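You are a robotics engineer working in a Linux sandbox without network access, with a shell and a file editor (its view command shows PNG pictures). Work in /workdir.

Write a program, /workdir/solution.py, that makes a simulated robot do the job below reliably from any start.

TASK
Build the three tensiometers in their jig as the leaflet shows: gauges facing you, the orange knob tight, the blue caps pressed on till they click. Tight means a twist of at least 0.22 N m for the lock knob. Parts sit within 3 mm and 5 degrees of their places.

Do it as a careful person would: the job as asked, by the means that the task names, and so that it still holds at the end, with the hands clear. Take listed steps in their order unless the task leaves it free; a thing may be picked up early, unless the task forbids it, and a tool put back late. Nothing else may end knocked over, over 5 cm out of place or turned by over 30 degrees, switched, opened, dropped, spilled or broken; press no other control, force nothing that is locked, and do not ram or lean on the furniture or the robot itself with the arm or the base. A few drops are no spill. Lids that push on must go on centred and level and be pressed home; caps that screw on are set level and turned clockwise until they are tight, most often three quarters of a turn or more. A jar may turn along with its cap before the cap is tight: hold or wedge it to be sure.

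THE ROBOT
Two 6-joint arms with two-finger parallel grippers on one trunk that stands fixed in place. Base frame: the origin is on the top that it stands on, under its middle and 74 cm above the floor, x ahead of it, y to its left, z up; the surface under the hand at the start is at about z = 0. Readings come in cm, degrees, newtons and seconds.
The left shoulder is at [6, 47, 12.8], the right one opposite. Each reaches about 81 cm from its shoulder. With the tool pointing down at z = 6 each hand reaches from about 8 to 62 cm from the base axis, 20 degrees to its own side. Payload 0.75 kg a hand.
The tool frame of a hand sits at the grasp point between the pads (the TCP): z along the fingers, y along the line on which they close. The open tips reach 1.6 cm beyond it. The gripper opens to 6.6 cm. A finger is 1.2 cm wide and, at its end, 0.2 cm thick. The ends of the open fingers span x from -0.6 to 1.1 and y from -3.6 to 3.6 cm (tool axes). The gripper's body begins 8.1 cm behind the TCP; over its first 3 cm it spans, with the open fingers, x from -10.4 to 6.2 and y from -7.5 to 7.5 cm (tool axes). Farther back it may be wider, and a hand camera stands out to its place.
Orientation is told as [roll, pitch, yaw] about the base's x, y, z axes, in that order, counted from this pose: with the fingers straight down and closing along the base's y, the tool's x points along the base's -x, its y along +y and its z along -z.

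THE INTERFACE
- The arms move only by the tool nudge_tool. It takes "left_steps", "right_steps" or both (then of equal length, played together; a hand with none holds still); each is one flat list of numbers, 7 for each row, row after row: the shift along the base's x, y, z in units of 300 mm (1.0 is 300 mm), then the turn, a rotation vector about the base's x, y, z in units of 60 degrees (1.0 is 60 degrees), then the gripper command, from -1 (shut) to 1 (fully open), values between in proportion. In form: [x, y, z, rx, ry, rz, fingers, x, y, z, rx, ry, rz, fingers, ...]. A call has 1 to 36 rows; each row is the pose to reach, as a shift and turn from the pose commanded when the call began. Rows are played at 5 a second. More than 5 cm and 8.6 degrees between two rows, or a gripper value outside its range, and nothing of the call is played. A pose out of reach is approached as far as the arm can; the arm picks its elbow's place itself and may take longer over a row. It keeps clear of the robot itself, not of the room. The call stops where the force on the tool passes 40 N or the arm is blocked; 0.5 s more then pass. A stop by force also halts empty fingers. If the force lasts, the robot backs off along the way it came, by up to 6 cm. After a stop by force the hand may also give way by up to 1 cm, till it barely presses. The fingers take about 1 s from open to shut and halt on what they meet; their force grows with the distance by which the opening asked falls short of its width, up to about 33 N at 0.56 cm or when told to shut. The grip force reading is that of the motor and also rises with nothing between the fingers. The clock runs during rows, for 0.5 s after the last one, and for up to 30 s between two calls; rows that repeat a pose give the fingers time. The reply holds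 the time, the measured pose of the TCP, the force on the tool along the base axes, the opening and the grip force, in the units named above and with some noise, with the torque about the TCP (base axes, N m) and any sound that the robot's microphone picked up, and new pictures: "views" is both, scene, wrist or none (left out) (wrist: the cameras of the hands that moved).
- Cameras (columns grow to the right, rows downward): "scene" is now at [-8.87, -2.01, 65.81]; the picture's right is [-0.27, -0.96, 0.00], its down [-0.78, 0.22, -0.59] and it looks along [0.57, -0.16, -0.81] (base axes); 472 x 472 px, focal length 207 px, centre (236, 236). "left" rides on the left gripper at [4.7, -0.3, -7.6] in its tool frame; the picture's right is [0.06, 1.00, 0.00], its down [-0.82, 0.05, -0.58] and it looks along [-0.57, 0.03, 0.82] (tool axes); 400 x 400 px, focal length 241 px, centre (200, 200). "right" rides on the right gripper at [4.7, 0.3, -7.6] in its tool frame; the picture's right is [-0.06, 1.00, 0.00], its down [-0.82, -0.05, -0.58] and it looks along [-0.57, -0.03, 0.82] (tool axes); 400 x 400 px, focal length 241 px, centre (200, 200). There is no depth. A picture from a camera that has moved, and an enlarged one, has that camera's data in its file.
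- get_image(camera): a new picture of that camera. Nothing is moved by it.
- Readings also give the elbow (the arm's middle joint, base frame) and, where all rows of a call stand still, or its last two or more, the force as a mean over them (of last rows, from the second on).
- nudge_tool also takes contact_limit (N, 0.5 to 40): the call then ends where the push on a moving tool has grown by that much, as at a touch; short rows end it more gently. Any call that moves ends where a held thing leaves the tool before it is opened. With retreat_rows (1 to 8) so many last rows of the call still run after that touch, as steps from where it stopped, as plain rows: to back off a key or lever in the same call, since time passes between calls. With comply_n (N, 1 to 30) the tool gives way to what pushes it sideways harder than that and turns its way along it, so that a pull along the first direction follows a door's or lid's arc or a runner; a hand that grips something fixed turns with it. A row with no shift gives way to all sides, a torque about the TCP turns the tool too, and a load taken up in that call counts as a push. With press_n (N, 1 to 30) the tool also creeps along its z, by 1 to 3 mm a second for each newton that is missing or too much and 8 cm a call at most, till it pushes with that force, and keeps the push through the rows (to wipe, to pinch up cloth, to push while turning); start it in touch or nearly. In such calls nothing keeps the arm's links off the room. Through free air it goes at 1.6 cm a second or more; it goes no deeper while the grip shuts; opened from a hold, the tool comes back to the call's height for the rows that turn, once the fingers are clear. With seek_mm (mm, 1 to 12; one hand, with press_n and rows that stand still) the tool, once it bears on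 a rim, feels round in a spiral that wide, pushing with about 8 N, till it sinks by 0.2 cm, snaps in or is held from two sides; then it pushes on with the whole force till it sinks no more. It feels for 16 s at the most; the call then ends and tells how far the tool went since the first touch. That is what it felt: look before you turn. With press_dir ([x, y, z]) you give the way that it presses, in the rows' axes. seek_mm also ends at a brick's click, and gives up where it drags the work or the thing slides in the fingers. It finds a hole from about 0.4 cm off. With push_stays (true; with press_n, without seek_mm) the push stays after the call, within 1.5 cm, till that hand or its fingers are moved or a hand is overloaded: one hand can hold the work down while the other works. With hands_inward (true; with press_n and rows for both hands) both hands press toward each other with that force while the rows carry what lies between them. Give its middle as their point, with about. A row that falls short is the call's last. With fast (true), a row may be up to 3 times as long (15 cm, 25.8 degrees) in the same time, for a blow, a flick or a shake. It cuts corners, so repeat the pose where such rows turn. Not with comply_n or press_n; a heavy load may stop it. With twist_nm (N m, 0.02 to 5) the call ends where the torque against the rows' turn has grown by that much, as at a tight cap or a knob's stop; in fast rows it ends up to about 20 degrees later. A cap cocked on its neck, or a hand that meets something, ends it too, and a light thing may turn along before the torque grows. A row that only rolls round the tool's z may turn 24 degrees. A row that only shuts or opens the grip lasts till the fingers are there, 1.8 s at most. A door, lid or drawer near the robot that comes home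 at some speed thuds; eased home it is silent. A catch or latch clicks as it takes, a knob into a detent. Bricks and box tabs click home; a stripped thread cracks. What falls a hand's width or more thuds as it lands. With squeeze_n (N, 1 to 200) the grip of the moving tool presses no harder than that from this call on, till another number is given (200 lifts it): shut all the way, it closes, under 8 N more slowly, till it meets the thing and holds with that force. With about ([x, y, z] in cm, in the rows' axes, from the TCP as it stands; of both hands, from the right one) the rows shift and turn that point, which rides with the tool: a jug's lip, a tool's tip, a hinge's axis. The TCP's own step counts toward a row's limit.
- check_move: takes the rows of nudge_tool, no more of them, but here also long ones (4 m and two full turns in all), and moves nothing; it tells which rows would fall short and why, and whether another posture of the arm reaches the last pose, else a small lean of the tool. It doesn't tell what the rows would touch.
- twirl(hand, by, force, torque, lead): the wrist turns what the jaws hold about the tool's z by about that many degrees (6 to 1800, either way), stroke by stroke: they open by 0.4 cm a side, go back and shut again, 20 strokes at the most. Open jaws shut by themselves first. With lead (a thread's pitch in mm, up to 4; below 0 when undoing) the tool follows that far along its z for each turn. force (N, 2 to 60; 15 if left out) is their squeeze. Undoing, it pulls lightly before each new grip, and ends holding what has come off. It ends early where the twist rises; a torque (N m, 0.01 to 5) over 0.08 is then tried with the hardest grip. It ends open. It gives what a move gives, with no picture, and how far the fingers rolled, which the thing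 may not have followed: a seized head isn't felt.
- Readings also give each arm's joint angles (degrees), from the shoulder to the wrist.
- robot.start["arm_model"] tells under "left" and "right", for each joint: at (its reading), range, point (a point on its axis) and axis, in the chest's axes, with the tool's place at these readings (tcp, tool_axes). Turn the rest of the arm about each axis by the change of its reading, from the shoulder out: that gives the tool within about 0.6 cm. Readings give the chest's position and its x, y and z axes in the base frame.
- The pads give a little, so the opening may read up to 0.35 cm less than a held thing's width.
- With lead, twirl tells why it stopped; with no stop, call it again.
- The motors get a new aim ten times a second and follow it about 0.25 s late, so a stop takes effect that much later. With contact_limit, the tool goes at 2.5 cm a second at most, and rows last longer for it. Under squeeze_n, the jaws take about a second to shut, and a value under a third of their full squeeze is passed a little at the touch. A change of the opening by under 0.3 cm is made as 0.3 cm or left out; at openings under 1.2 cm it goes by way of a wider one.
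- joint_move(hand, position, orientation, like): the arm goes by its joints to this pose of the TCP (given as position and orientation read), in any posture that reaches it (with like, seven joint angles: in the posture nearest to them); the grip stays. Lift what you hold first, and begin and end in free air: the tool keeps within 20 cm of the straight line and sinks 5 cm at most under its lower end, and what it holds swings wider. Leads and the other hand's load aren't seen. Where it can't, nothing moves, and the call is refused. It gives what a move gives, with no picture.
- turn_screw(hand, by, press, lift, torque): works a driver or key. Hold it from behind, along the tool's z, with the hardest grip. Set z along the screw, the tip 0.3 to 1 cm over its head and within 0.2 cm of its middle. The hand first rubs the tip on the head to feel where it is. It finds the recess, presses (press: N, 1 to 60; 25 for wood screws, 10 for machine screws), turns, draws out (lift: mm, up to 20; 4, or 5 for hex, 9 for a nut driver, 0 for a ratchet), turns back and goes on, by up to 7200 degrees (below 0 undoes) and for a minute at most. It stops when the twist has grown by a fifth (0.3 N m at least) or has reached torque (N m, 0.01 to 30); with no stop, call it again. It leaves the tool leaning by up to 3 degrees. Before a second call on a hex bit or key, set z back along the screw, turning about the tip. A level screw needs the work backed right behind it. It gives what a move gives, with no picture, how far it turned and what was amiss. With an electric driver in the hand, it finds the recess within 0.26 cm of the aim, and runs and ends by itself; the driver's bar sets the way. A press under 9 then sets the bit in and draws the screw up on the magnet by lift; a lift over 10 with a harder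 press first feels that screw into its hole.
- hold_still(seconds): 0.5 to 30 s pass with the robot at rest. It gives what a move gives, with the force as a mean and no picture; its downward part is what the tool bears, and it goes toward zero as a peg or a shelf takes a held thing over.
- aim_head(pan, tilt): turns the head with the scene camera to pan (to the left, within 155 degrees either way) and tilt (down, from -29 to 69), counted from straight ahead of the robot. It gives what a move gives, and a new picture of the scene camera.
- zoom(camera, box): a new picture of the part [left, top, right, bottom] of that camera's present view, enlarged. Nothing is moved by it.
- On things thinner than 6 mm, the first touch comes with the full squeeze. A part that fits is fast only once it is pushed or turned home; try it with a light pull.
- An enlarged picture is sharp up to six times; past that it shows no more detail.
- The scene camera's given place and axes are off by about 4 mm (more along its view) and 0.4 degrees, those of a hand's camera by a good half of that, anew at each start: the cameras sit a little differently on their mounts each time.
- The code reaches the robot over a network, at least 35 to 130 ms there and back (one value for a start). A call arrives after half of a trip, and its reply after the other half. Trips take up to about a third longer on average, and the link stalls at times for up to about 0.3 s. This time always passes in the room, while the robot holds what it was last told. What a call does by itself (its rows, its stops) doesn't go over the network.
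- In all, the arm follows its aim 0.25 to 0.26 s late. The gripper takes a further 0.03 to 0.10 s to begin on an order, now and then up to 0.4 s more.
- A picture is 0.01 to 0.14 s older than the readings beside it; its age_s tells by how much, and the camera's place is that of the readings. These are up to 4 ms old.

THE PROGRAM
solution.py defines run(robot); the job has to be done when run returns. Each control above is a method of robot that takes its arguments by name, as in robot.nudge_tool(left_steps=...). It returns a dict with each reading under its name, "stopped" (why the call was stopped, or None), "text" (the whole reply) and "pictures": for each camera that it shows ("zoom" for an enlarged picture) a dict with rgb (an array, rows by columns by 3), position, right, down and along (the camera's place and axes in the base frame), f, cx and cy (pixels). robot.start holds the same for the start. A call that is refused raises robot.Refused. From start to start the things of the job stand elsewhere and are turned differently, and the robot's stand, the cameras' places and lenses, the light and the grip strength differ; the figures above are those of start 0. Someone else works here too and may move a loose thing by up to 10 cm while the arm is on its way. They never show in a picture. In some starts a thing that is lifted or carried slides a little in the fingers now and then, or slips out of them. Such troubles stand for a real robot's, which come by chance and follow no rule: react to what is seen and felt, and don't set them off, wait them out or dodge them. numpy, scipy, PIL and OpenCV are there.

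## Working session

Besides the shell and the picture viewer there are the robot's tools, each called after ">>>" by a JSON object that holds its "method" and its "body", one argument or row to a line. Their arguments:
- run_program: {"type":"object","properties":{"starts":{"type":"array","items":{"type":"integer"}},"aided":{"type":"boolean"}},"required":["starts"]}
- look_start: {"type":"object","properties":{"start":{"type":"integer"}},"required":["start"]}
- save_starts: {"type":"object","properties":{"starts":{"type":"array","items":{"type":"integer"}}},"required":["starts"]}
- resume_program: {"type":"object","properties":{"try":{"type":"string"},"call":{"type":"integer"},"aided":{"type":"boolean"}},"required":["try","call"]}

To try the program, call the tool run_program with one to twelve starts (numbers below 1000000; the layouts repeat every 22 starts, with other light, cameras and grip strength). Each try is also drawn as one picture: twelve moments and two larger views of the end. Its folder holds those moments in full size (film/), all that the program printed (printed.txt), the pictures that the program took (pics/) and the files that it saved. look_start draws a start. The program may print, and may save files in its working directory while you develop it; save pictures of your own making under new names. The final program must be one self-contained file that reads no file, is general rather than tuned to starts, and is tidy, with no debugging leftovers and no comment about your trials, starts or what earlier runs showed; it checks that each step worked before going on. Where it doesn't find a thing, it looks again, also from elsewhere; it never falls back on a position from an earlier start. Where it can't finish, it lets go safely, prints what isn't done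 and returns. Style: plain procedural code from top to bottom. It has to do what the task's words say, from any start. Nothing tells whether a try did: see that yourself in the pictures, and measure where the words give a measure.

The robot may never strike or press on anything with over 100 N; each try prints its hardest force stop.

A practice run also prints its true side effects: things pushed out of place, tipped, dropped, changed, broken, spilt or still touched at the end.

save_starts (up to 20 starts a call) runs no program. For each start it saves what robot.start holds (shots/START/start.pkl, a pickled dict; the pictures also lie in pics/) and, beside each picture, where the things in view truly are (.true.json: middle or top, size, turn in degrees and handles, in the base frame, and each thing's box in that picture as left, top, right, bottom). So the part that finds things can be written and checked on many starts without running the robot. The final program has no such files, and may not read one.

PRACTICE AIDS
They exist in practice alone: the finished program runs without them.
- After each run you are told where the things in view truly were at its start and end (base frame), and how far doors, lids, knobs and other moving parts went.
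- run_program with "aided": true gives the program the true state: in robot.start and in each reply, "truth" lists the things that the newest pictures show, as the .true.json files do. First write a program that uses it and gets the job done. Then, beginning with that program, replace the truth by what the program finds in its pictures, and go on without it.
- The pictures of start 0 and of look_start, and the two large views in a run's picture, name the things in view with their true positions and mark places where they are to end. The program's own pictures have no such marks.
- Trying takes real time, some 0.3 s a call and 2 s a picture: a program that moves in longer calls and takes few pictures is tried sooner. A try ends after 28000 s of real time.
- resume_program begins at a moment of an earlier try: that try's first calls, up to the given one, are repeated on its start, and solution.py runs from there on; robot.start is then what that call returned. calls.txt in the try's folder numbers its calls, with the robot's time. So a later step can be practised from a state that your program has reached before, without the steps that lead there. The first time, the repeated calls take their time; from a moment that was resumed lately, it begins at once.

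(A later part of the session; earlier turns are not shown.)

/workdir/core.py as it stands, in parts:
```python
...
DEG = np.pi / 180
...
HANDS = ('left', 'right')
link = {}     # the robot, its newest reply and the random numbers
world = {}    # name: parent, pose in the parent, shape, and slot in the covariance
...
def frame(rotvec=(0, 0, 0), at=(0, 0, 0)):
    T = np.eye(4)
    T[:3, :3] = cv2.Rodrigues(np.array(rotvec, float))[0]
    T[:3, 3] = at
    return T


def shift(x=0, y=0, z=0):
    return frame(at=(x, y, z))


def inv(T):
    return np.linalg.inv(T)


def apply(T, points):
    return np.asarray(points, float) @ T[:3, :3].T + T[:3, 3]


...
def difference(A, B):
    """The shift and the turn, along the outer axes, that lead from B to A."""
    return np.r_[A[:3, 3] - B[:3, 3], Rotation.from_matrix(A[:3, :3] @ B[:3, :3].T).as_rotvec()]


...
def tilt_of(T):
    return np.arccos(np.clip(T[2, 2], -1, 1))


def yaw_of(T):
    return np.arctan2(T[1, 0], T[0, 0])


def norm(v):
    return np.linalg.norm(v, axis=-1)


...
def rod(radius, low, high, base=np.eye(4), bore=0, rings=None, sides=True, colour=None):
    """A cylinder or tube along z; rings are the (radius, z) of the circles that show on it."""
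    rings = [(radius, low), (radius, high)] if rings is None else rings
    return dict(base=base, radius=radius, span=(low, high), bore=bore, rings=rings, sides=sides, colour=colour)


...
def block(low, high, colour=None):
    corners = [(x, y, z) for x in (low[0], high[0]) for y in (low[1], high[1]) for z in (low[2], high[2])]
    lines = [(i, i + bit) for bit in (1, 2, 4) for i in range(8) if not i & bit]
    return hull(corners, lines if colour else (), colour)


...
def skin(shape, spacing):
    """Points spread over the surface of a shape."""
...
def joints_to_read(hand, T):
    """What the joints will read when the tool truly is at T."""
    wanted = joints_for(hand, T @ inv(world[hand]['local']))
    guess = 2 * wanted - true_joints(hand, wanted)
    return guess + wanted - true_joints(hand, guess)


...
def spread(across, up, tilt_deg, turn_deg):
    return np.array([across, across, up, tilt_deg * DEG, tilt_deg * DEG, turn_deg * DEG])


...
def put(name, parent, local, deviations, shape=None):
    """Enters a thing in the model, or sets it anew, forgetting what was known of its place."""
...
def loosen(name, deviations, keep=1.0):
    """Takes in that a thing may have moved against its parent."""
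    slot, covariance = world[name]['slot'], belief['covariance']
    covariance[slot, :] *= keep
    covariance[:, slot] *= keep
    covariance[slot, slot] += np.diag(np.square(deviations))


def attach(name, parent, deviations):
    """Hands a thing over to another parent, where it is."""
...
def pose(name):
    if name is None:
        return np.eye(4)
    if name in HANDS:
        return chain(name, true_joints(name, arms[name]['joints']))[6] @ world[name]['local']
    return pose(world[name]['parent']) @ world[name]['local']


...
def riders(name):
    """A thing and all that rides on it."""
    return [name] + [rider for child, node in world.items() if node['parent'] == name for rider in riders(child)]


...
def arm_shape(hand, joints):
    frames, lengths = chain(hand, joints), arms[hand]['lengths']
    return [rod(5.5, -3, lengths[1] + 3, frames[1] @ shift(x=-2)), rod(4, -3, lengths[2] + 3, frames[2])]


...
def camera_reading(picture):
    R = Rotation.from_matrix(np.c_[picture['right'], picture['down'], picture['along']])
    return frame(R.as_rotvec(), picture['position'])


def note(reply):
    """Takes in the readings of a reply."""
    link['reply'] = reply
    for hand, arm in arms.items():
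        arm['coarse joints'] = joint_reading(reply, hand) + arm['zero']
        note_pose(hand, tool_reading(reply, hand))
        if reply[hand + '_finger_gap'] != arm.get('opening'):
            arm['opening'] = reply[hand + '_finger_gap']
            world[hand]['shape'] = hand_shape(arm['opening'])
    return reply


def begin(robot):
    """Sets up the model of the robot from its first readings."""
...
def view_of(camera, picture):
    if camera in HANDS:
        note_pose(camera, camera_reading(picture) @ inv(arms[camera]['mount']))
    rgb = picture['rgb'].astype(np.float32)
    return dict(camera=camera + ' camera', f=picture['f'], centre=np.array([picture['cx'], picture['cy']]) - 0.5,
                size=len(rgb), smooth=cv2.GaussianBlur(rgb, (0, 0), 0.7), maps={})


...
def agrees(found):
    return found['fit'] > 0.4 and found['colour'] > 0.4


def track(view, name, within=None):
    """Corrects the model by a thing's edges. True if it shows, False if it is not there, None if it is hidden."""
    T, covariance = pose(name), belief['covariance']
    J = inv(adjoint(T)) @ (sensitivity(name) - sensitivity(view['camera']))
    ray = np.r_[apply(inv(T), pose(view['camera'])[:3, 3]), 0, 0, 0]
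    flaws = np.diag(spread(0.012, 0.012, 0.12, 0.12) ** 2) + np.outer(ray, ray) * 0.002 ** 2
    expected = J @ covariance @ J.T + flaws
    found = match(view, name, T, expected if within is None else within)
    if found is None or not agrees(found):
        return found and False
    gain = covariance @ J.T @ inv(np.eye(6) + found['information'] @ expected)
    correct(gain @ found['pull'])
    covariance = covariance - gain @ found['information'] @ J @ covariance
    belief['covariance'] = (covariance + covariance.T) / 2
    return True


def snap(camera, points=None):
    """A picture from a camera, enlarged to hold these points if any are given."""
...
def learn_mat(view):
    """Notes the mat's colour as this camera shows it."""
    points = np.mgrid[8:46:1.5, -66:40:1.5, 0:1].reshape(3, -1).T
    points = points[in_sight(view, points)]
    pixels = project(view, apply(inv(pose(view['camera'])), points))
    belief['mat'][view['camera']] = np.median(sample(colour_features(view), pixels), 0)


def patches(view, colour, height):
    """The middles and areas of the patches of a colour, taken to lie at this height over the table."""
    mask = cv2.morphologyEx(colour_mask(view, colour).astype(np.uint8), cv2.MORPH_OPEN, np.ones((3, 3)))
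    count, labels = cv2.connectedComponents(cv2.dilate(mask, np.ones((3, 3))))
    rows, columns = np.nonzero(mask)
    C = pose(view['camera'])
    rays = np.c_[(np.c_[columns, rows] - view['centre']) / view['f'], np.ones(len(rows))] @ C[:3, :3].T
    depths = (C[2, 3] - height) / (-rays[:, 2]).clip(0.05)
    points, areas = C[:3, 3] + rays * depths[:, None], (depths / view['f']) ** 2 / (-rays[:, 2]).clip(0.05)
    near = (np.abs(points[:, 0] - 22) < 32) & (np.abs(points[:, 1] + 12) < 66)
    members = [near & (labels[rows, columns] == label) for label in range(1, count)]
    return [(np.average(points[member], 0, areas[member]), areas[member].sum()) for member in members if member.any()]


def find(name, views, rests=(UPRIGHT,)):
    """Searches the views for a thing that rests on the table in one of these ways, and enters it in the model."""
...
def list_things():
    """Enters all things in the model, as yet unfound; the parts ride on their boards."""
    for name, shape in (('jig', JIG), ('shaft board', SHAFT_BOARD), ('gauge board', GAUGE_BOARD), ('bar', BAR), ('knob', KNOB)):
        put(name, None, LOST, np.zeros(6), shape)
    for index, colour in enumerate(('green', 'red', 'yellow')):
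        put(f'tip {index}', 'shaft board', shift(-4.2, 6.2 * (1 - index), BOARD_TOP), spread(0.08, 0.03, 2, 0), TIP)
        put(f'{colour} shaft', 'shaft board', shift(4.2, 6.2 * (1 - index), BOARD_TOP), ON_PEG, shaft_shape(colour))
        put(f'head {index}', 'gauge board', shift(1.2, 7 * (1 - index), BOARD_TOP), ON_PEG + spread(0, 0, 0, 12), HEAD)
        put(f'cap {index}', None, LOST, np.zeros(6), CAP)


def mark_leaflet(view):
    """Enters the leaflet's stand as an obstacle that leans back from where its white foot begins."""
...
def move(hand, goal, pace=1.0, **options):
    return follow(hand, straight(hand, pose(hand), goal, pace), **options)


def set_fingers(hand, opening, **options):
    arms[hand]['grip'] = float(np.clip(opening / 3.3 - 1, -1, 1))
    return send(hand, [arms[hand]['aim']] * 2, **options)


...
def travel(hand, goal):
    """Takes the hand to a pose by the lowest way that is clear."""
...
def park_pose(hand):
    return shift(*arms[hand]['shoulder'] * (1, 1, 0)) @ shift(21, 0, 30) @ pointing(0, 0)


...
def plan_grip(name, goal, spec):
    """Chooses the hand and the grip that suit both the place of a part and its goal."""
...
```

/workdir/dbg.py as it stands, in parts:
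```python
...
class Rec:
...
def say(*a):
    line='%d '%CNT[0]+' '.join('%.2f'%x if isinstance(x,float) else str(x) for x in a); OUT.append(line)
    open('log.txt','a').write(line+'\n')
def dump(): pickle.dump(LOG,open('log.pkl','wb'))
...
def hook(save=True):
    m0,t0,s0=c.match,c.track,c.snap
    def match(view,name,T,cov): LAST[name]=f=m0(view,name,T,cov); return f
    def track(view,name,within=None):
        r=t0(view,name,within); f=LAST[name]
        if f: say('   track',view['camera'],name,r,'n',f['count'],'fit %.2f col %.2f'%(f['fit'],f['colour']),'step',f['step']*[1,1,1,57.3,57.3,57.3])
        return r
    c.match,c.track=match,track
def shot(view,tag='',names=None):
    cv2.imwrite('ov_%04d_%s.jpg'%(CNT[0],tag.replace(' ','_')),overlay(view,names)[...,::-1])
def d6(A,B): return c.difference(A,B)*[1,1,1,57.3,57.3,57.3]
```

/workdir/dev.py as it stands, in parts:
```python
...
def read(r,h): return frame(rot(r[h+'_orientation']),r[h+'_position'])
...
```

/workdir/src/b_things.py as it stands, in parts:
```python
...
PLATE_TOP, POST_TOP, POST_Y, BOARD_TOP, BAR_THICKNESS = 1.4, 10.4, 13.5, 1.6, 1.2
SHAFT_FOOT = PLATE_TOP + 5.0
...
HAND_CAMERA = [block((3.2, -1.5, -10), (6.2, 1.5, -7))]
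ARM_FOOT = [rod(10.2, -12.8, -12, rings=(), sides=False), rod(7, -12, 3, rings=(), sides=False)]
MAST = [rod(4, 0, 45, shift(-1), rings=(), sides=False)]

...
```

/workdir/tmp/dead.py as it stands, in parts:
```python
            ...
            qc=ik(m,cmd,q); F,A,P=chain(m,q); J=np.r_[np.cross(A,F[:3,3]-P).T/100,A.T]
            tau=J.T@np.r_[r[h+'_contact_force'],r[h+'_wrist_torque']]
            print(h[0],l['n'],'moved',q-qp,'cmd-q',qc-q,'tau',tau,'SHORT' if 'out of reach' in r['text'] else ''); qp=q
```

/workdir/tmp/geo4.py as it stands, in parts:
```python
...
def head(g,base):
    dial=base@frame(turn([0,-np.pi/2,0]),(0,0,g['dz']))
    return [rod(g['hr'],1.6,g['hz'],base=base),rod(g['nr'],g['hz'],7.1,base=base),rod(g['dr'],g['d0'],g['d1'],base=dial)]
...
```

View /workdir/tmp/a.png

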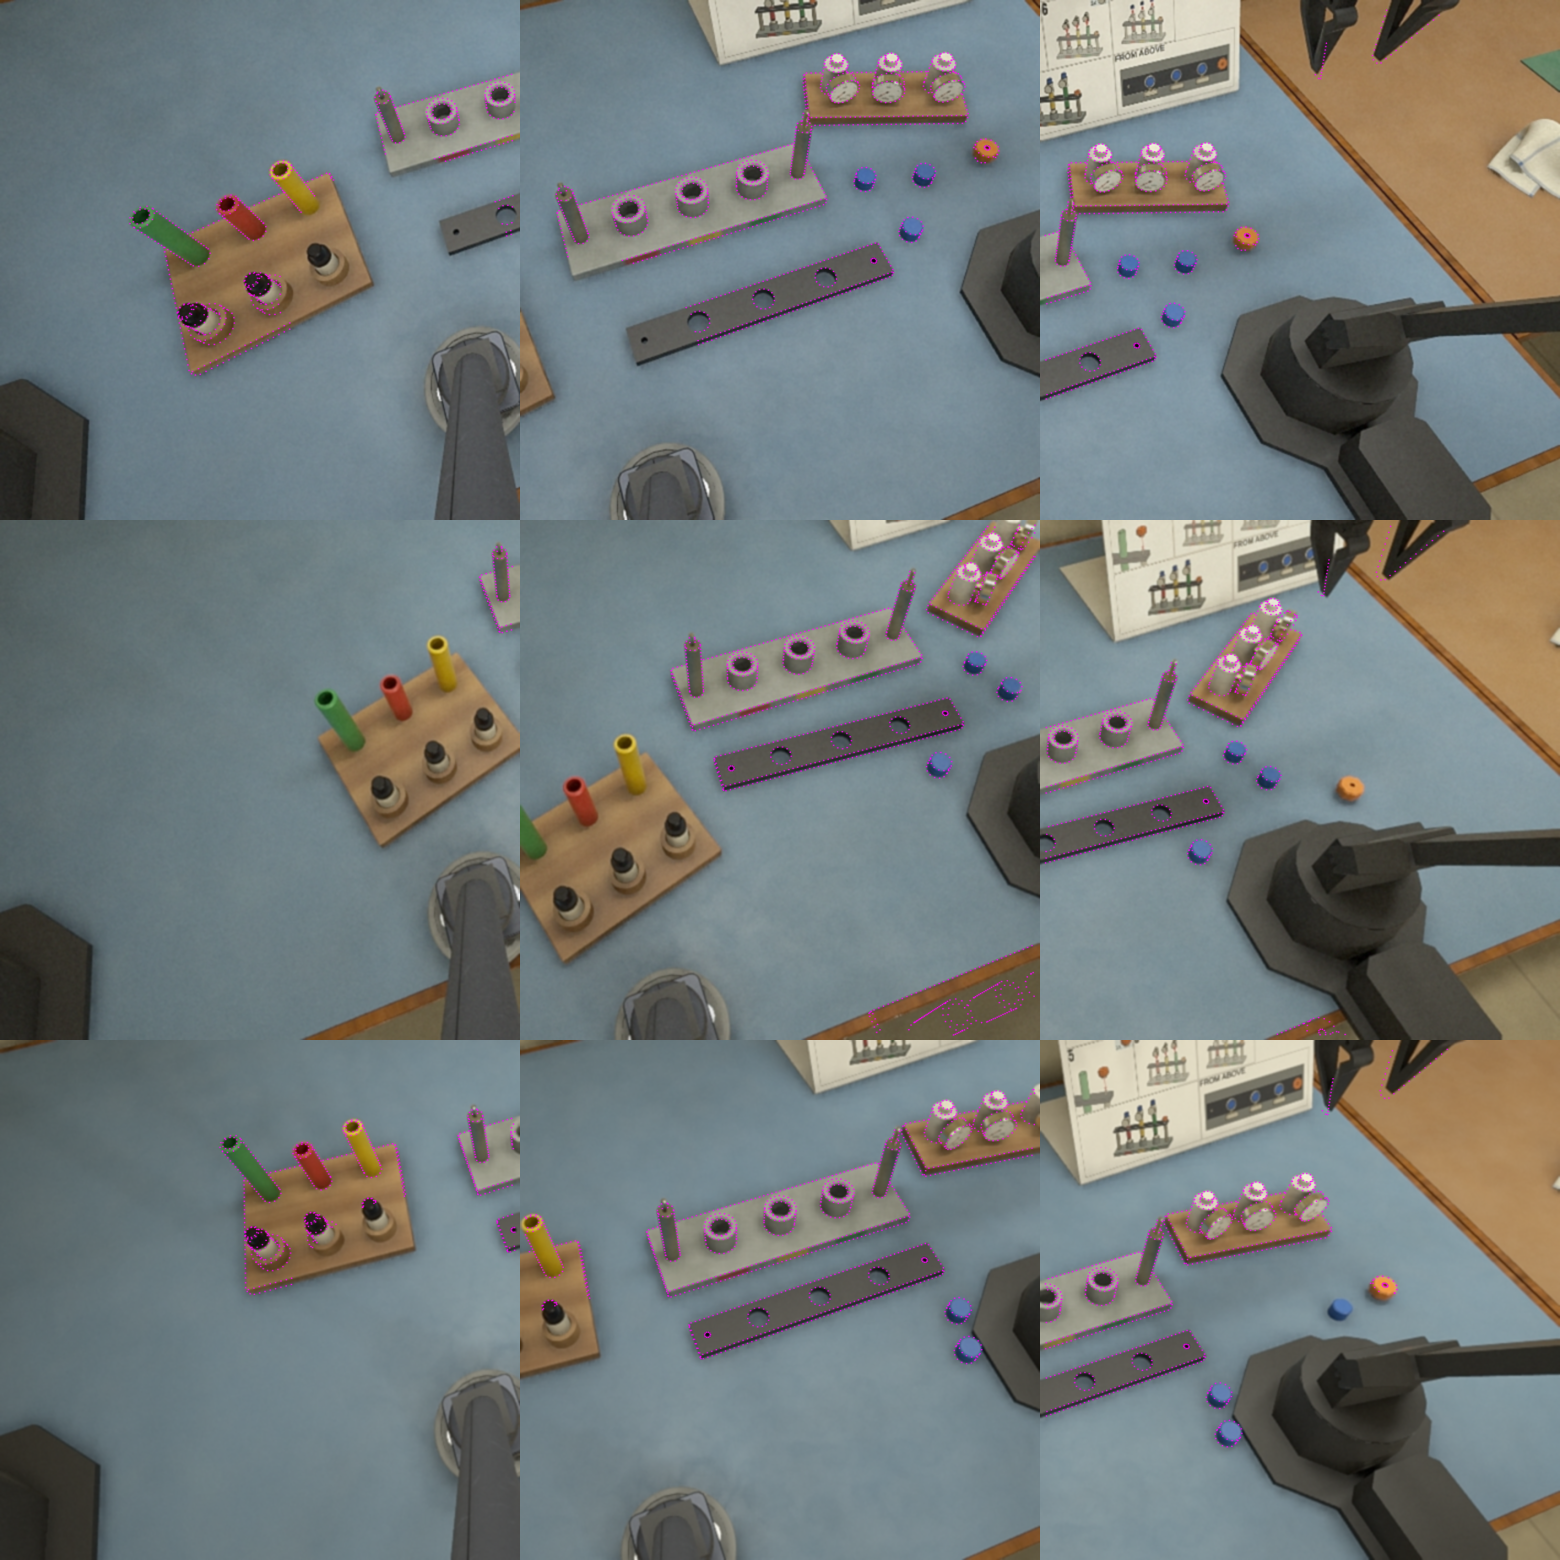

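```bash
cd /workdir && python3 - <<'E'
s=open('src/b_things.py').read()
s=s.replace("rod(7, -12, 3, rings=(), sides=False)]\nMAST = [rod(4, 0, 45, shift(-1), rings=(), sides=False)]","rod(6.6, -12, -5, rings=(), sides=False),\n            rod(4.5, -5, 2.5, rings=(), sides=False)]\nMAST = [rod(4, 0, 2, rings=(), sides=False), rod(2.3, 0, 45, frame(-Y * 14 * DEG), rings=(), sides=False)]")
open('src/b_things.py','w').write(s)
s=open('src/c_model.py').read()
s=s.replace("[rod(5.5, -3, lengths[1] + 3, frames[1] @ shift(x=-2)), rod(4, -3, lengths[2] + 3, frames[2])]","[rod(3, 0, lengths[1] + 2, frames[1] @ frame(-Y * 11 * DEG)), rod(3.8, -7, lengths[2] + 3, frames[2])]")
open('src/c_model.py','w').write(s)
s=open('src/e_find.py').read()
s=s.replace("if found is None or not agrees(found):\n                    continue","if found is None or found['fit'] < 0.6 or not agrees(found):\n                    continue")
s=s.replace("(np.abs(points[:, 0] - 22) < 32)","(np.abs(points[:, 0] - 23) < 31)")
open('src/e_find.py','w').write(s)
E
cat > src/h_job.py <<'E'


# ---------------------------------------------------------------- looking

FIXTURES = ('jig', 'shaft board', 'gauge board')
AROUND = range(0, 360, 15)


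def parts():
    return [name for name, node in world.items() if name not in HANDS and any(solid['colour'] for solid in node['shape'])]


def extent(name, margin=0.5):
    """Points that enclose a thing, with a margin."""
    points = skin(world[name]['shape'], 3)
    return apply(pose(name), block(points.min(0) - margin, points.max(0) + margin)['corners'])


def look(camera, names, points=None):
    """Takes a picture and tracks these things in it."""
    view = snap(camera, points)
    return {name: track(view, name) for name in names}


def survey():
    """Enlarged pictures of the whole mat from the head."""
    return [snap('scene', block((3, y - 21, 0), (47, y + 21, 8))['corners']) for y in (17, -17, -50)]


def get_bearings():
    """Parks the arms, finds every thing and learns how the cameras sit."""
    robot = link['robot']
    for hand in HANDS:
        travel(hand, park_pose(hand))
    picture = note(robot.aim_head(pan=-20, tilt=57))['pictures']['scene']
    put('scene camera', None, camera_reading(picture), spread(0.3, 0.55, 0.4, 0.4))
    whole = view_of('scene', picture)
    learn_mat(whole)
    list_things()
    views = survey()
    for name in FIXTURES + ('bar', 'knob', 'cap 0', 'cap 1', 'cap 2'):
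        find(name, views)
    for view in views:
        for name in parts():
            track(view, name)
    mark_leaflet(whole)
    for hand in HANDS:
        for opening in (6.6, 2.0):
            set_fingers(hand, opening)
            view = snap(hand)
            track(view, hand)
        learn_mat(view)
E
python3 build.py; OMP_NUM_THREADS=1 python3 tmp/tplan.py 7 9
cat > solution.py <<'E'
import sys; sys.path.insert(0, '/workdir')
from dbg import *
import dbg, core as c
from core import *
hook()
s0 = c.snap
def look(camera, names, points=None):
    view = s0(camera, points); r = {n: c.track(view, n) for n in names}; shot(view, camera); return r
def truth(name, near):
    t = [x for x in link['reply'].get('truth', []) if name in x['name']]
    return min(t, key=lambda x: norm(np.array(x['centre']) - near)) if t else None
def state(hand, tag, goal=None):
    r = link['reply']
    say(tag, 'err', d6(pose(hand), goal) if goal is not None else '', 'F', r[hand + '_contact_force'], 'gap', r[hand + '_finger_gap'], 'gf', r[hand + '_grip_force'])
def settle(hand, goal, n=3):
    for k in range(n):
        move(hand, goal, 0.7); state(hand, 'settle', goal)
        if norm(difference(pose(hand), goal)[:3]) < 0.08: break
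def transfer(name, board, goal, spec):
    hand, take, put_ = plan_grip(name, goal, spec)
    say(name, hand, 'take', joints_to_read(hand, pose(name) @ take) / DEG, 'put', joints_to_read(hand, goal @ put_) / DEG, 'lean', 180 - tilt_of(take) / DEG, 'z', take[2, 3])
    set_fingers(hand, spec['opening'])
    say('travel', travel(hand, shift(z=7) @ pose(name) @ take))
    look(hand, [board, 'jig'] + [n for n in riders(board)[1:]])
    settle(hand, shift(z=3) @ pose(name) @ take, 1)
    look(hand, [board, name])
    settle(hand, pose(name) @ take)
    look(hand, [board, name])
    set_fingers(hand, 0); state(hand, 'shut', pose(name) @ take)
    attach(name, hand, spread(0.1, 0.1, 2, 0))
    look(hand, [board, name], extent(name, 1.5)); say('in hand', d6(world[name]['local'], inv(take)))
    move(hand, shift(z=spec['lift']) @ pose(hand), 0.7); state(hand, 'lifted')
    loosen(name, spread(0.05, 0.05, 2, 0))
    look(hand, [name], extent(name)); say('in hand', d6(world[name]['local'], inv(take)))
    look('scene', [board, name], extent(name, 5)); say('in hand', d6(world[name]['local'], inv(take)))
    def hand_goal(z):
        G = pose('jig') @ local_goal @ shift(z=z); H = put_ @ world[name]['local']
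        return G @ frame(Z * yaw_of(H)) @ inv(world[name]['local'])
    local_goal = inv(pose('jig')) @ goal
    say('travel', travel(hand, hand_goal(spec['rise'] + 3)))
    loosen(name, spread(0.05, 0.05, 2, 0))
    look(hand, ['jig', name]); say('in hand', d6(world[name]['local'], inv(take)))
    settle(hand, hand_goal(spec['rise']), 1)
    around = apply(goal @ shift(z=spec['rise']), block((-2.5, -2.5, -3), (2.5, 2.5, 6))['corners'])
    look(hand, ['jig', name] + spec.get('on', []), around); say('in hand', d6(world[name]['local'], inv(take)))
    look('scene', ['jig', name] + spec.get('on', []), apply(goal, block((-5, -7, -2), (5, 7, 10))['corners'])); say('in hand', d6(world[name]['local'], inv(take)))
    settle(hand, hand_goal(spec['rise'] - 0.4))
    for z in np.linspace(spec['rise'] - 1, -0.3, 4):
        move(hand, hand_goal(z), 0.3); state(hand, 'down %.1f' % z, hand_goal(z))
    loosen(name, spread(0.1, 0.2, 3, 0))
    look(hand, ['jig', name], around); say('placed', d6(pose(name), pose('jig') @ local_goal))
    set_fingers(hand, spec['opening'])
    put(name, 'jig', local_goal, spread(0.05, 0.3, 1, 0))
    move(hand, shift(z=spec['lift'] + 2) @ pose(hand), 1.0)
    look(hand, ['jig', name]); look('scene', ['jig', name], apply(goal, block((-5, -7, -2), (5, 7, 10))['corners'])); say('placed', d6(world[name]['local'], local_goal))
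def run(robot):
    try:
        begin(Rec(robot)); get_bearings()
        tip = dict(opening=4.2, grips=[(30, 4.4, .5), (45, 4.4, 0), (57, 4.4, .3)], headings=AROUND, rise=3.8, lift=3.5, round=True)
        transfer('tip 0', 'shaft board', pose('jig') @ shift(0, 0, PLATE_TOP), tip)
        shaft = dict(opening=4.2, grips=[(l, h, .1 * h + abs(l - 45) / 30) for l in (30, 45, 57) for h in (5, 6.5, 8)], headings=AROUND, rise=2.3, lift=3.5, round=True, on=['tip 0'])
        transfer('yellow shaft', 'shaft board', pose('jig') @ shift(0, 0, SHAFT_FOOT), shaft)
    finally:
        dump()
E
```

```text
7 14s [1 1 1 1 1 1 1 1] jig [ 35.31 -27.02] -0.4 leaflet [ 53.03 -42.  ] [array([ 53.85, -42.7 ])]
9 11s [1 1 1 1 1 1 1 1] jig [ 30.89 -22.41] -0.3 leaflet [ 51.5 -35. ] [array([ 51.55, -35.  ])]
```

>>> {"method": "run_program", "body": {
  "starts": [0],
  "aided": true
}}

```text
start 0: the program ran to its end; ended at 108 s after 76 calls; force stops 0; side effects: none; picture: runs/009_start0/film.png
truly, at the start (base frame, cm): porous tip middle [26.5, 24.9, 4.9], turned 153.0 degrees; tensiometer shaft middle [31.2, 15.6, 5.4], turned 153.0 degrees; gauge head middle [40.6, -36.9, 4.4], turned -96.0 degrees; porous tip middle [23.7, 19.4, 4.9], turned 153.0 degrees; tensiometer shaft middle [28.4, 10.0, 6.4], turned 153.0 degrees; gauge head middle [38.3, -43.1, 4.4], turned -119.0 degrees; porous tip middle [20.9, 13.8, 4.9], turned 153.0 degrees; tensiometer shaft middle [34.0, 21.1, 7.4], turned 153.0 degrees; gauge head middle [35.9, -49.9, 4.4], turned -104.0 degrees; steady bar middle [15.5, -15.7, 0.6], turned -93.0 degrees; filler cap middle [20.2, -33.6, 0.9], turned -180.0 degrees; filler cap middle [24.8, -36.2, 0.9], turned -167.0 degrees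; filler cap middle [24.2, -44.7, 0.9], turned -178.0 degrees; lock knob middle [22.4, -54.6, 1.1], turned 167.0 degrees; shaft board middle [27.4, 17.5, 1.8], turned -117.0 degrees; gauge board middle [38.1, -43.2, 1.5], turned -110.0 degrees
truly, at the end (base frame, cm): porous tip middle [32.2, -14.8, 2.7], turned 129.0 degrees; tensiometer shaft middle [31.1, 15.8, 5.4], turned 154.0 degrees; gauge head middle [40.6, -36.9, 4.4], turned -96.0 degrees; porous tip middle [23.6, 19.5, 4.9], turned 154.0 degrees; tensiometer shaft middle [30.5, -12.0, 6.4], turned 104.0 degrees; gauge head middle [38.3, -43.1, 4.4], turned -119.0 degrees; porous tip middle [20.8, 13.9, 4.9], turned 154.0 degrees; tensiometer shaft middle [33.9, 21.3, 7.4], turned 154.0 degrees; gauge head middle [35.9, -49.9, 4.4], turned -104.0 degrees; steady bar middle [15.5, -15.7, 0.6], turned -93.0 degrees; filler cap middle [20.2, -33.6, 0.9], turned -180.0 degrees; filler cap middle [24.8, -36.2, 0.9], turned -167.0 degrees; filler cap middle [24.2, -44.7, 0.9], turned -178.0 degrees; lock knob middle [22.4, -54.6, 1.1], turned 167.0 degrees; gauge board middle [38.1, -43.2, 1.5], turned -110.0 degrees; shaft board middle [27.3, 17.6, 1.8], turned -116.0 degrees
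```

```bash
cd /workdir && cut -c1-190 runs/009_start0/log.txt | tail -n +44 | sed 's/  */ /g' | head -120; ls runs/009_start0/*.jpg | xargs -n1 basename | tr '\n' ' '
```

```text
14 tip 0 left take [-20.68 21. 111.79 -43.62 72.71 134.21] put [-60.5 51.31 60.59 -39.42 33.5 56.35] lean 45.00 z 5.20
16 travel True
17 track left camera shaft board True n 132 fit 0.76 col 0.90 step [-0.99 -0.57 0.35 -1.38 -0.69 -0.62]
17 track left camera jig False n 74 fit 0.65 col 0.24 step [-0.04 0.03 0.04 -0.04 -0. -0.25]
17 track left camera tip 0 True n 86 fit 0.72 col 1.00 step [ 0.05 0.11 0.06 -0.09 0.1 -0.12]
17 track left camera green shaft True n 39 fit 0.82 col 1.00 step [ 0.06 0.08 0.08 0.12 -0.09 -0.1 ]
17 track left camera tip 1 True n 71 fit 0.70 col 0.98 step [ 0.07 -0.01 0.01 0.35 -0.31 0.06]
17 track left camera red shaft True n 83 fit 0.84 col 0.99 step [ 0.01 -0.02 -0. 0. -0.02 -0.01]
17 track left camera tip 2 True n 57 fit 0.72 col 1.00 step [ 0.02 -0.01 0.03 0.2 -0.05 0.05]
17 track left camera yellow shaft True n 27 fit 0.84 col 0.86 step [ 0.05 0. 0.01 0.04 -0.16 0.07]
18 settle err [ 0.08 0.1 -0.18 0.27 -0.46 0.13] F [1.4, -1.4, 2.1] gap 4.17 gf 0.00
19 track left camera shaft board True n 160 fit 0.79 col 0.93 step [ 0.03 -0.02 -0.04 -0.25 -0.13 -0.21]
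19 track left camera tip 0 True n 113 fit 0.71 col 1.00 step [ 0.04 0.03 0.04 0.05 0.01 -0.03]
20 settle err [-0.13 0.05 -0.18 0.11 -0.05 -0.05] F [0.6, -0.6, 3.0] gap 4.17 gf 0.00
21 settle err [-0.05 0.05 -0.14 0.02 0.14 -0.02] F [-4.0, 1.8, 0.5] gap 4.17 gf 0.00
22 settle err [-0.06 -0.04 -0.05 0.11 0.24 0.04] F [-0.2, 2.0, -3.5] gap 4.17 gf 0.10
23 track left camera shaft board True n 161 fit 0.74 col 0.89 step [ 0.01 -0.07 -0.08 -0.24 -0.19 -0.1 ]
23 track left camera tip 0 True n 129 fit 0.66 col 1.00 step [ 0.03 0.04 0.01 0.19 -0.05 -0.01]
24 shut err [-0.01 -0.07 0.07 -0.06 0.13 0.21] F [2.4, -1.0, -0.3] gap 2.07 gf 33.30
25 track left camera shaft board True n 200 fit 0.75 col 0.84 step [ 0.01 0.02 0.01 -0.02 -0.17 0.07]
25 track left camera tip 0 True n 159 fit 0.70 col 1.00 step [ 0.13 -0.1 0.1 -1.28 -1.28 -0. ]
25 in hand [-0.01 0.12 -0.03 -1.04 -0.76 1.29]
26 lifted err F [-0.7, -0.4, -3.8] gap 2.07 gf 32.60
27 track left camera tip 0 True n 238 fit 0.66 col 0.98 step [ 0.02 0.09 0.01 0.35 -0.04 -0. ]
27 in hand [ 0.04 0.12 -0.1 -1.01 -0.42 1.26]
28 track scene camera shaft board True n 295 fit 0.80 col 0.95 step [-0.1 -0. 0.08 -0.28 -0.12 0.26]
28 track scene camera tip 0 False n 44 fit 0.39 col 1.00 step [ 0.04 -0.05 -0.08 0.04 -0.01 0. ]
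28 in hand [ 0.04 0.12 -0.09 -1.03 -0.42 1.25]
29 travel True
30 track left camera jig True n 183 fit 0.77 col 0.74 step [-0.32 -0.23 0.13 -0.58 0.52 0.33]
30 track left camera tip 0 True n 126 fit 0.64 col 1.00 step [-0.09 -0.01 -0.11 -2.24 1.47 0. ]
30 in hand [ 0.09 0.05 -0.01 -0.45 -2.95 0.65]
31 settle err [-0.12 0.06 -0.06 0.03 -0.52 0.13] F [-3.8, 7.7, 0.1] gap 2.07 gf 33.20
32 track left camera jig True n 487 fit 0.60 col 0.65 step [ 0.03 0.04 0.04 -0.04 0.04 0.11]
32 track left camera tip 0 True n 213 fit 0.60 col 1.00 step [-0.02 0.02 -0.04 0.46 0.19 -0. ]
32 in hand [ 0.12 0.03 -0.01 -0.29 -2.55 0.47]
33 track scene camera jig True n 767 fit 0.73 col 0.60 step [-0.17 0.05 0.26 0.02 0.05 0.04]
33 in hand [ 0.12 0.03 -0.01 -0.29 -2.55 0.47]
34 settle err [ 0.14 -0.25 0.46 -0.77 -0.52 0.26] F [0.3, -1.4, 2.7] gap 2.07 gf 33.40
35 settle err [ 0.02 0.11 -0.18 0.14 -0.15 0.12] F [1.2, -3.0, 2.1] gap 2.07 gf 33.10
36 settle err [-0.08 0.13 -0.12 0.34 -0.01 -0.1 ] F [-3.7, 5.9, 1.6] gap 2.07 gf 32.60
37 down 2.8 err [ 0.02 0. 0.43 -0.46 -0.07 0.05] F [-0.6, 0.9, 5.8] gap 2.07 gf 33.30
38 down 1.8 err [ 0.01 -0.28 1.5 -1.46 -0.42 0.17] F [-0.3, 0.8, 10.7] gap 2.07 gf 32.90
39 down 0.7 err [ 0.09 -0.61 2.49 -2.97 -0.75 0.4 ] F [-1.7, 0.9, 14.8] gap 2.07 gf 32.70
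40 down -0.3 err [ 0.09 -0.83 3.48 -3.8 -1.62 0.3 ] F [-4.7, 5.4, 16.9] gap 2.07 gf 33.00
41 track left camera jig True n 543 fit 0.56 col 0.65 step [-0.02 -0.08 0.04 -0.02 0.17 -0.02]
41 track left camera tip 0 True n 203 fit 0.45 col 0.94 step [ 0.07 -0.07 0.14 3.24 -1.29 0. ]
41 placed [ 0.25 -0.97 3.3 -0.51 -2.17 15.28]
44 track left camera jig True n 412 fit 0.67 col 0.79 step [ 0.02 0.02 0. -0.02 0.12 0.08]
44 track left camera tip 0 True n 106 fit 0.42 col 0.69 step [-0.08 0.01 0.41 -0.86 -1.36 0. ]
45 track scene camera jig True n 802 fit 0.75 col 0.67 step [-0.16 0.04 0.26 0.04 0.03 0.04]
45 track scene camera tip 0 False n 35 fit 0.30 col 0.50 step [ 0. 0.01 -0.03 0.02 -0.1 -0. ]
45 placed [-0.07 0.01 0.4 -0.85 -1.32 0. ]
45 yellow shaft left take [ -76.65 40.19 78.87 40.83 83.19 -123.02] put [-73.2 45.47 59.66 31.52 38.7 -46.43] lean 45.00 z 5.80
47 text: left hand out of reach, approached as far as the arm can: row 30 (row 30: the arm would meet the robot's body; short by 2.4 cm and 1.0 degrees)
47 travel True
48 track left camera shaft board True n 53 fit 0.73 col 1.00 step [ 0.15 0.23 0.14 0.3 -0.3 0.13]
48 track left camera green shaft True n 65 fit 0.82 col 0.96 step [-0. 0.11 -0.04 -0.19 -0.27 0.11]
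48 track left camera red shaft True n 42 fit 0.79 col 1.00 step [ 0.02 0.05 0.02 -0.38 0.06 0.1 ]
49 text: left hand out of reach, approached as far as the arm can: row 1 (row 1: the arm would meet the robot's body; short by 0.5 cm and 0.0 degrees)
49 settle err [-0.29 -0.35 10.22 0.45 1.5 -1.14] F [2.3, -5.1, 0.8] gap 4.17 gf 0.10
50 track left camera shaft board True n 56 fit 0.75 col 1.00 step [-0.01 0. 0. -0.05 0.03 -0.03]
50 track left camera yellow shaft True n 13 fit 0.44 col 1.00 step [ 0.03 0. 0.03 -0.11 0.2 0.11]
51 settle err [-0.05 0.05 0.13 -0.37 -0.23 0.21] F [0.0, -0.6, 1.3] gap 4.17 gf 0.00
52 settle err [-0.1 0.15 0.12 -0.08 -0.16 0.59] F [-2.0, 6.7, -0.2] gap 4.17 gf 0.10
53 settle err [-0.04 -0.07 0.05 -0.31 -0.07 0.15] F [-1.1, 2.3, 0.5] gap 4.17 gf 0.10
54 track left camera shaft board True n 144 fit 0.84 col 0.92 step [ 0.08 0.08 -0.07 0.12 0.41 0.46]
54 track left camera yellow shaft True n 139 fit 0.81 col 0.99 step [-0.01 -0. 0.03 -0.39 0.13 0. ]
55 shut err [-0.19 -0.08 0.15 -0.12 -0.57 -0.14] F [-1.5, 5.4, 0.4] gap 2.04 gf 32.90
56 track left camera shaft board True n 133 fit 0.86 col 0.96 step [-0.01 -0. -0.03 0.08 0.16 0.07]
56 track left camera yellow shaft True n 124 fit 0.79 col 0.87 step [-0.07 -0.06 0.02 -0.95 0.34 -0. ]
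56 in hand [ 0.05 0.04 0.17 -0.31 1.39 0.04]
57 lifted err F [-0.5, 0.2, -4.1] gap 2.04 gf 33.10
58 track left camera yellow shaft True n 150 fit 0.82 col 0.97 step [-0.01 0.02 0. 0.49 -0.16 0. ]
58 in hand [ 0.03 0.05 0.17 -0.38 0.88 0.12]
59 track scene camera shaft board True n 270 fit 0.69 col 0.83 step [-0.13 -0.04 0.16 -0.16 -0.28 0. ]
59 in hand [ 0.03 0.05 0.17 -0.37 0.88 0.13]
60 travel True
61 track left camera jig True n 198 fit 0.75 col 0.50 step [ 0.13 -0.11 0.05 0.03 -0.03 0.08]
61 track left camera yellow shaft True n 117 fit 0.83 col 0.87 step [ 0.04 0. -0.02 -0.47 0.02 -0. ]
61 in hand [ 0.03 0.03 0.19 -0.23 1.29 -0.04]
62 settle err [ 0.02 0.15 0.32 -0.16 0.16 0.31] F [1.0, -0.2, 2.7] gap 2.04 gf 33.40
63 track left camera jig False n 364 fit 0.54 col 0.37 step [-0.04 0.02 0.08 0.09 0.62 0.11]
63 track left camera yellow shaft True n 118 fit 0.94 col 0.94 step [ 0.01 0.01 -0.03 0.15 -0.1 -0. ]
63 track left camera tip 0 False n 82 fit 0.20 col 0.00 step [-0.09 -0.09 -0.05 0.31 0.11 0.02]
63 in hand [ 0.04 0.03 0.21 -0.23 1.13 -0.04]
64 track scene camera jig True n 581 fit 0.78 col 0.73 step [-0.12 0.03 0.19 0.06 -0.07 0.05]
64 track scene camera yellow shaft True n 16 fit 0.91 col 1.00 step [ 0.04 -0.02 -0.1 0.34 -0.01 0.01]
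64 in hand [ 0.04 0.03 0.21 -0.27 0.96 -0.02]
65 settle err [-0.07 0.04 0.32 -0.39 0.08 0.19] F [-2.1, 6.7, -0.2] gap 2.04 gf 33.20
66 settle err [-0.06 0.03 0.32 -0.39 0.08 0.19] F [-2.5, 6.4, 0.4] gap 2.04 gf 33.10
67 settle err [-0.07 0.03 0.32 -0.46 0.01 0.18] F [-2.5, 5.7, 0.1] gap 2.04 gf 33.20
68 down 1.3 err [-0. 0.06 0.35 -0.71 -0.01 0.5 ] F [-1.0, -0.5, 1.9] gap 2.04 gf 32.60
69 down 0.8 err [-0.02 0.12 0.25 -0.36 -0.05 0.27] F [0.1, -1.0, 2.1] gap 2.04 gf 33.30
70 down 0.2 err [ 0.03 0.11 0.41 -0.57 -0.24 0.25] F [-0.4, -1.5, 3.1] gap 2.04 gf 32.90
71 down -0.3 err [-0.07 -0.05 0.47 -0.69 0.04 -0.05] F [-2.2, 3.8, 0.7] gap 2.04 gf 33.10
72 track left camera jig False n 462 fit 0.56 col 0.39 step [-0.15 0.11 0.11 0.09 0.24 0.11]
72 track left camera yellow shaft True n 122 fit 0.94 col 0.88 step [ 0.04 0.07 -0.08 0.78 -0.43 0. ]
72 placed [ -0.13 -0.12 0.1 -0.39 -1.58 -104.81]
75 track left camera jig True n 182 fit 0.76 col 0.43 step [ 0.05 -0.02 0.01 0.05 -0.01 -0.02]
75 track left camera yellow shaft False n 82 fit 0.25 col 0.48 step [ 0.05 0.01 -0.89 -1.97 0.62 -0.04]
76 track scene camera jig True n 749 fit 0.75 col 0.71 step [-0.12 0.03 0.18 -0.04 0.03 -0.01]
76 placed [0. 0. 0. 0. 0. 0.]
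ov_0017_left.jpg ov_0019_left.jpg ov_0023_left.jpg ov_0025_left.jpg ov_0027_left.jpg ov_0028_scene.jpg ov_0030_left.jpg ov_0032_left.jpg ov_0033_scene.jpg ov_0041_left.jpg ov_0044_left.jpg ov_0045_scene.jpg ov_0048_left.jpg ov_0050_left.jpg ov_0054_left.jpg ov_0056_left.jpg ov_0058_left.jpg ov_0059_scene.jpg ov_0061_left.jpg ov_0063_left.jpg ov_0064_scene.jpg ov_0072_left.jpg ov_0075_left.jpg ov_0076_scene.jpg 
```

```bash
cd /workdir && cat > ov.py <<'E'
import sys,glob,cv2,numpy as np
from PIL import Image
d=sys.argv[1]; cols=int(sys.argv[2]); size=int(sys.argv[3]); ims=[]
for n in sys.argv[4:]:
    for f in sorted(glob.glob(f'/workdir/runs/{d}/ov_{int(n):04d}_*.jpg')):
        im=cv2.resize(cv2.imread(f),(size,size),interpolation=cv2.INTER_AREA); cv2.putText(im,f.split('ov_')[1][:-4],(4,16),0,.5,(0,255,255),1); ims.append(im)
while len(ims)%cols: ims.append(0*ims[0])
cv2.imwrite('/workdir/tmp/a.png',np.vstack([np.hstack(ims[i:i+cols]) for i in range(0,len(ims),cols)]))
E
python3 ov.py 009_start0 3 640 25 27 32 33 41 44
```

```text
(no output)
```

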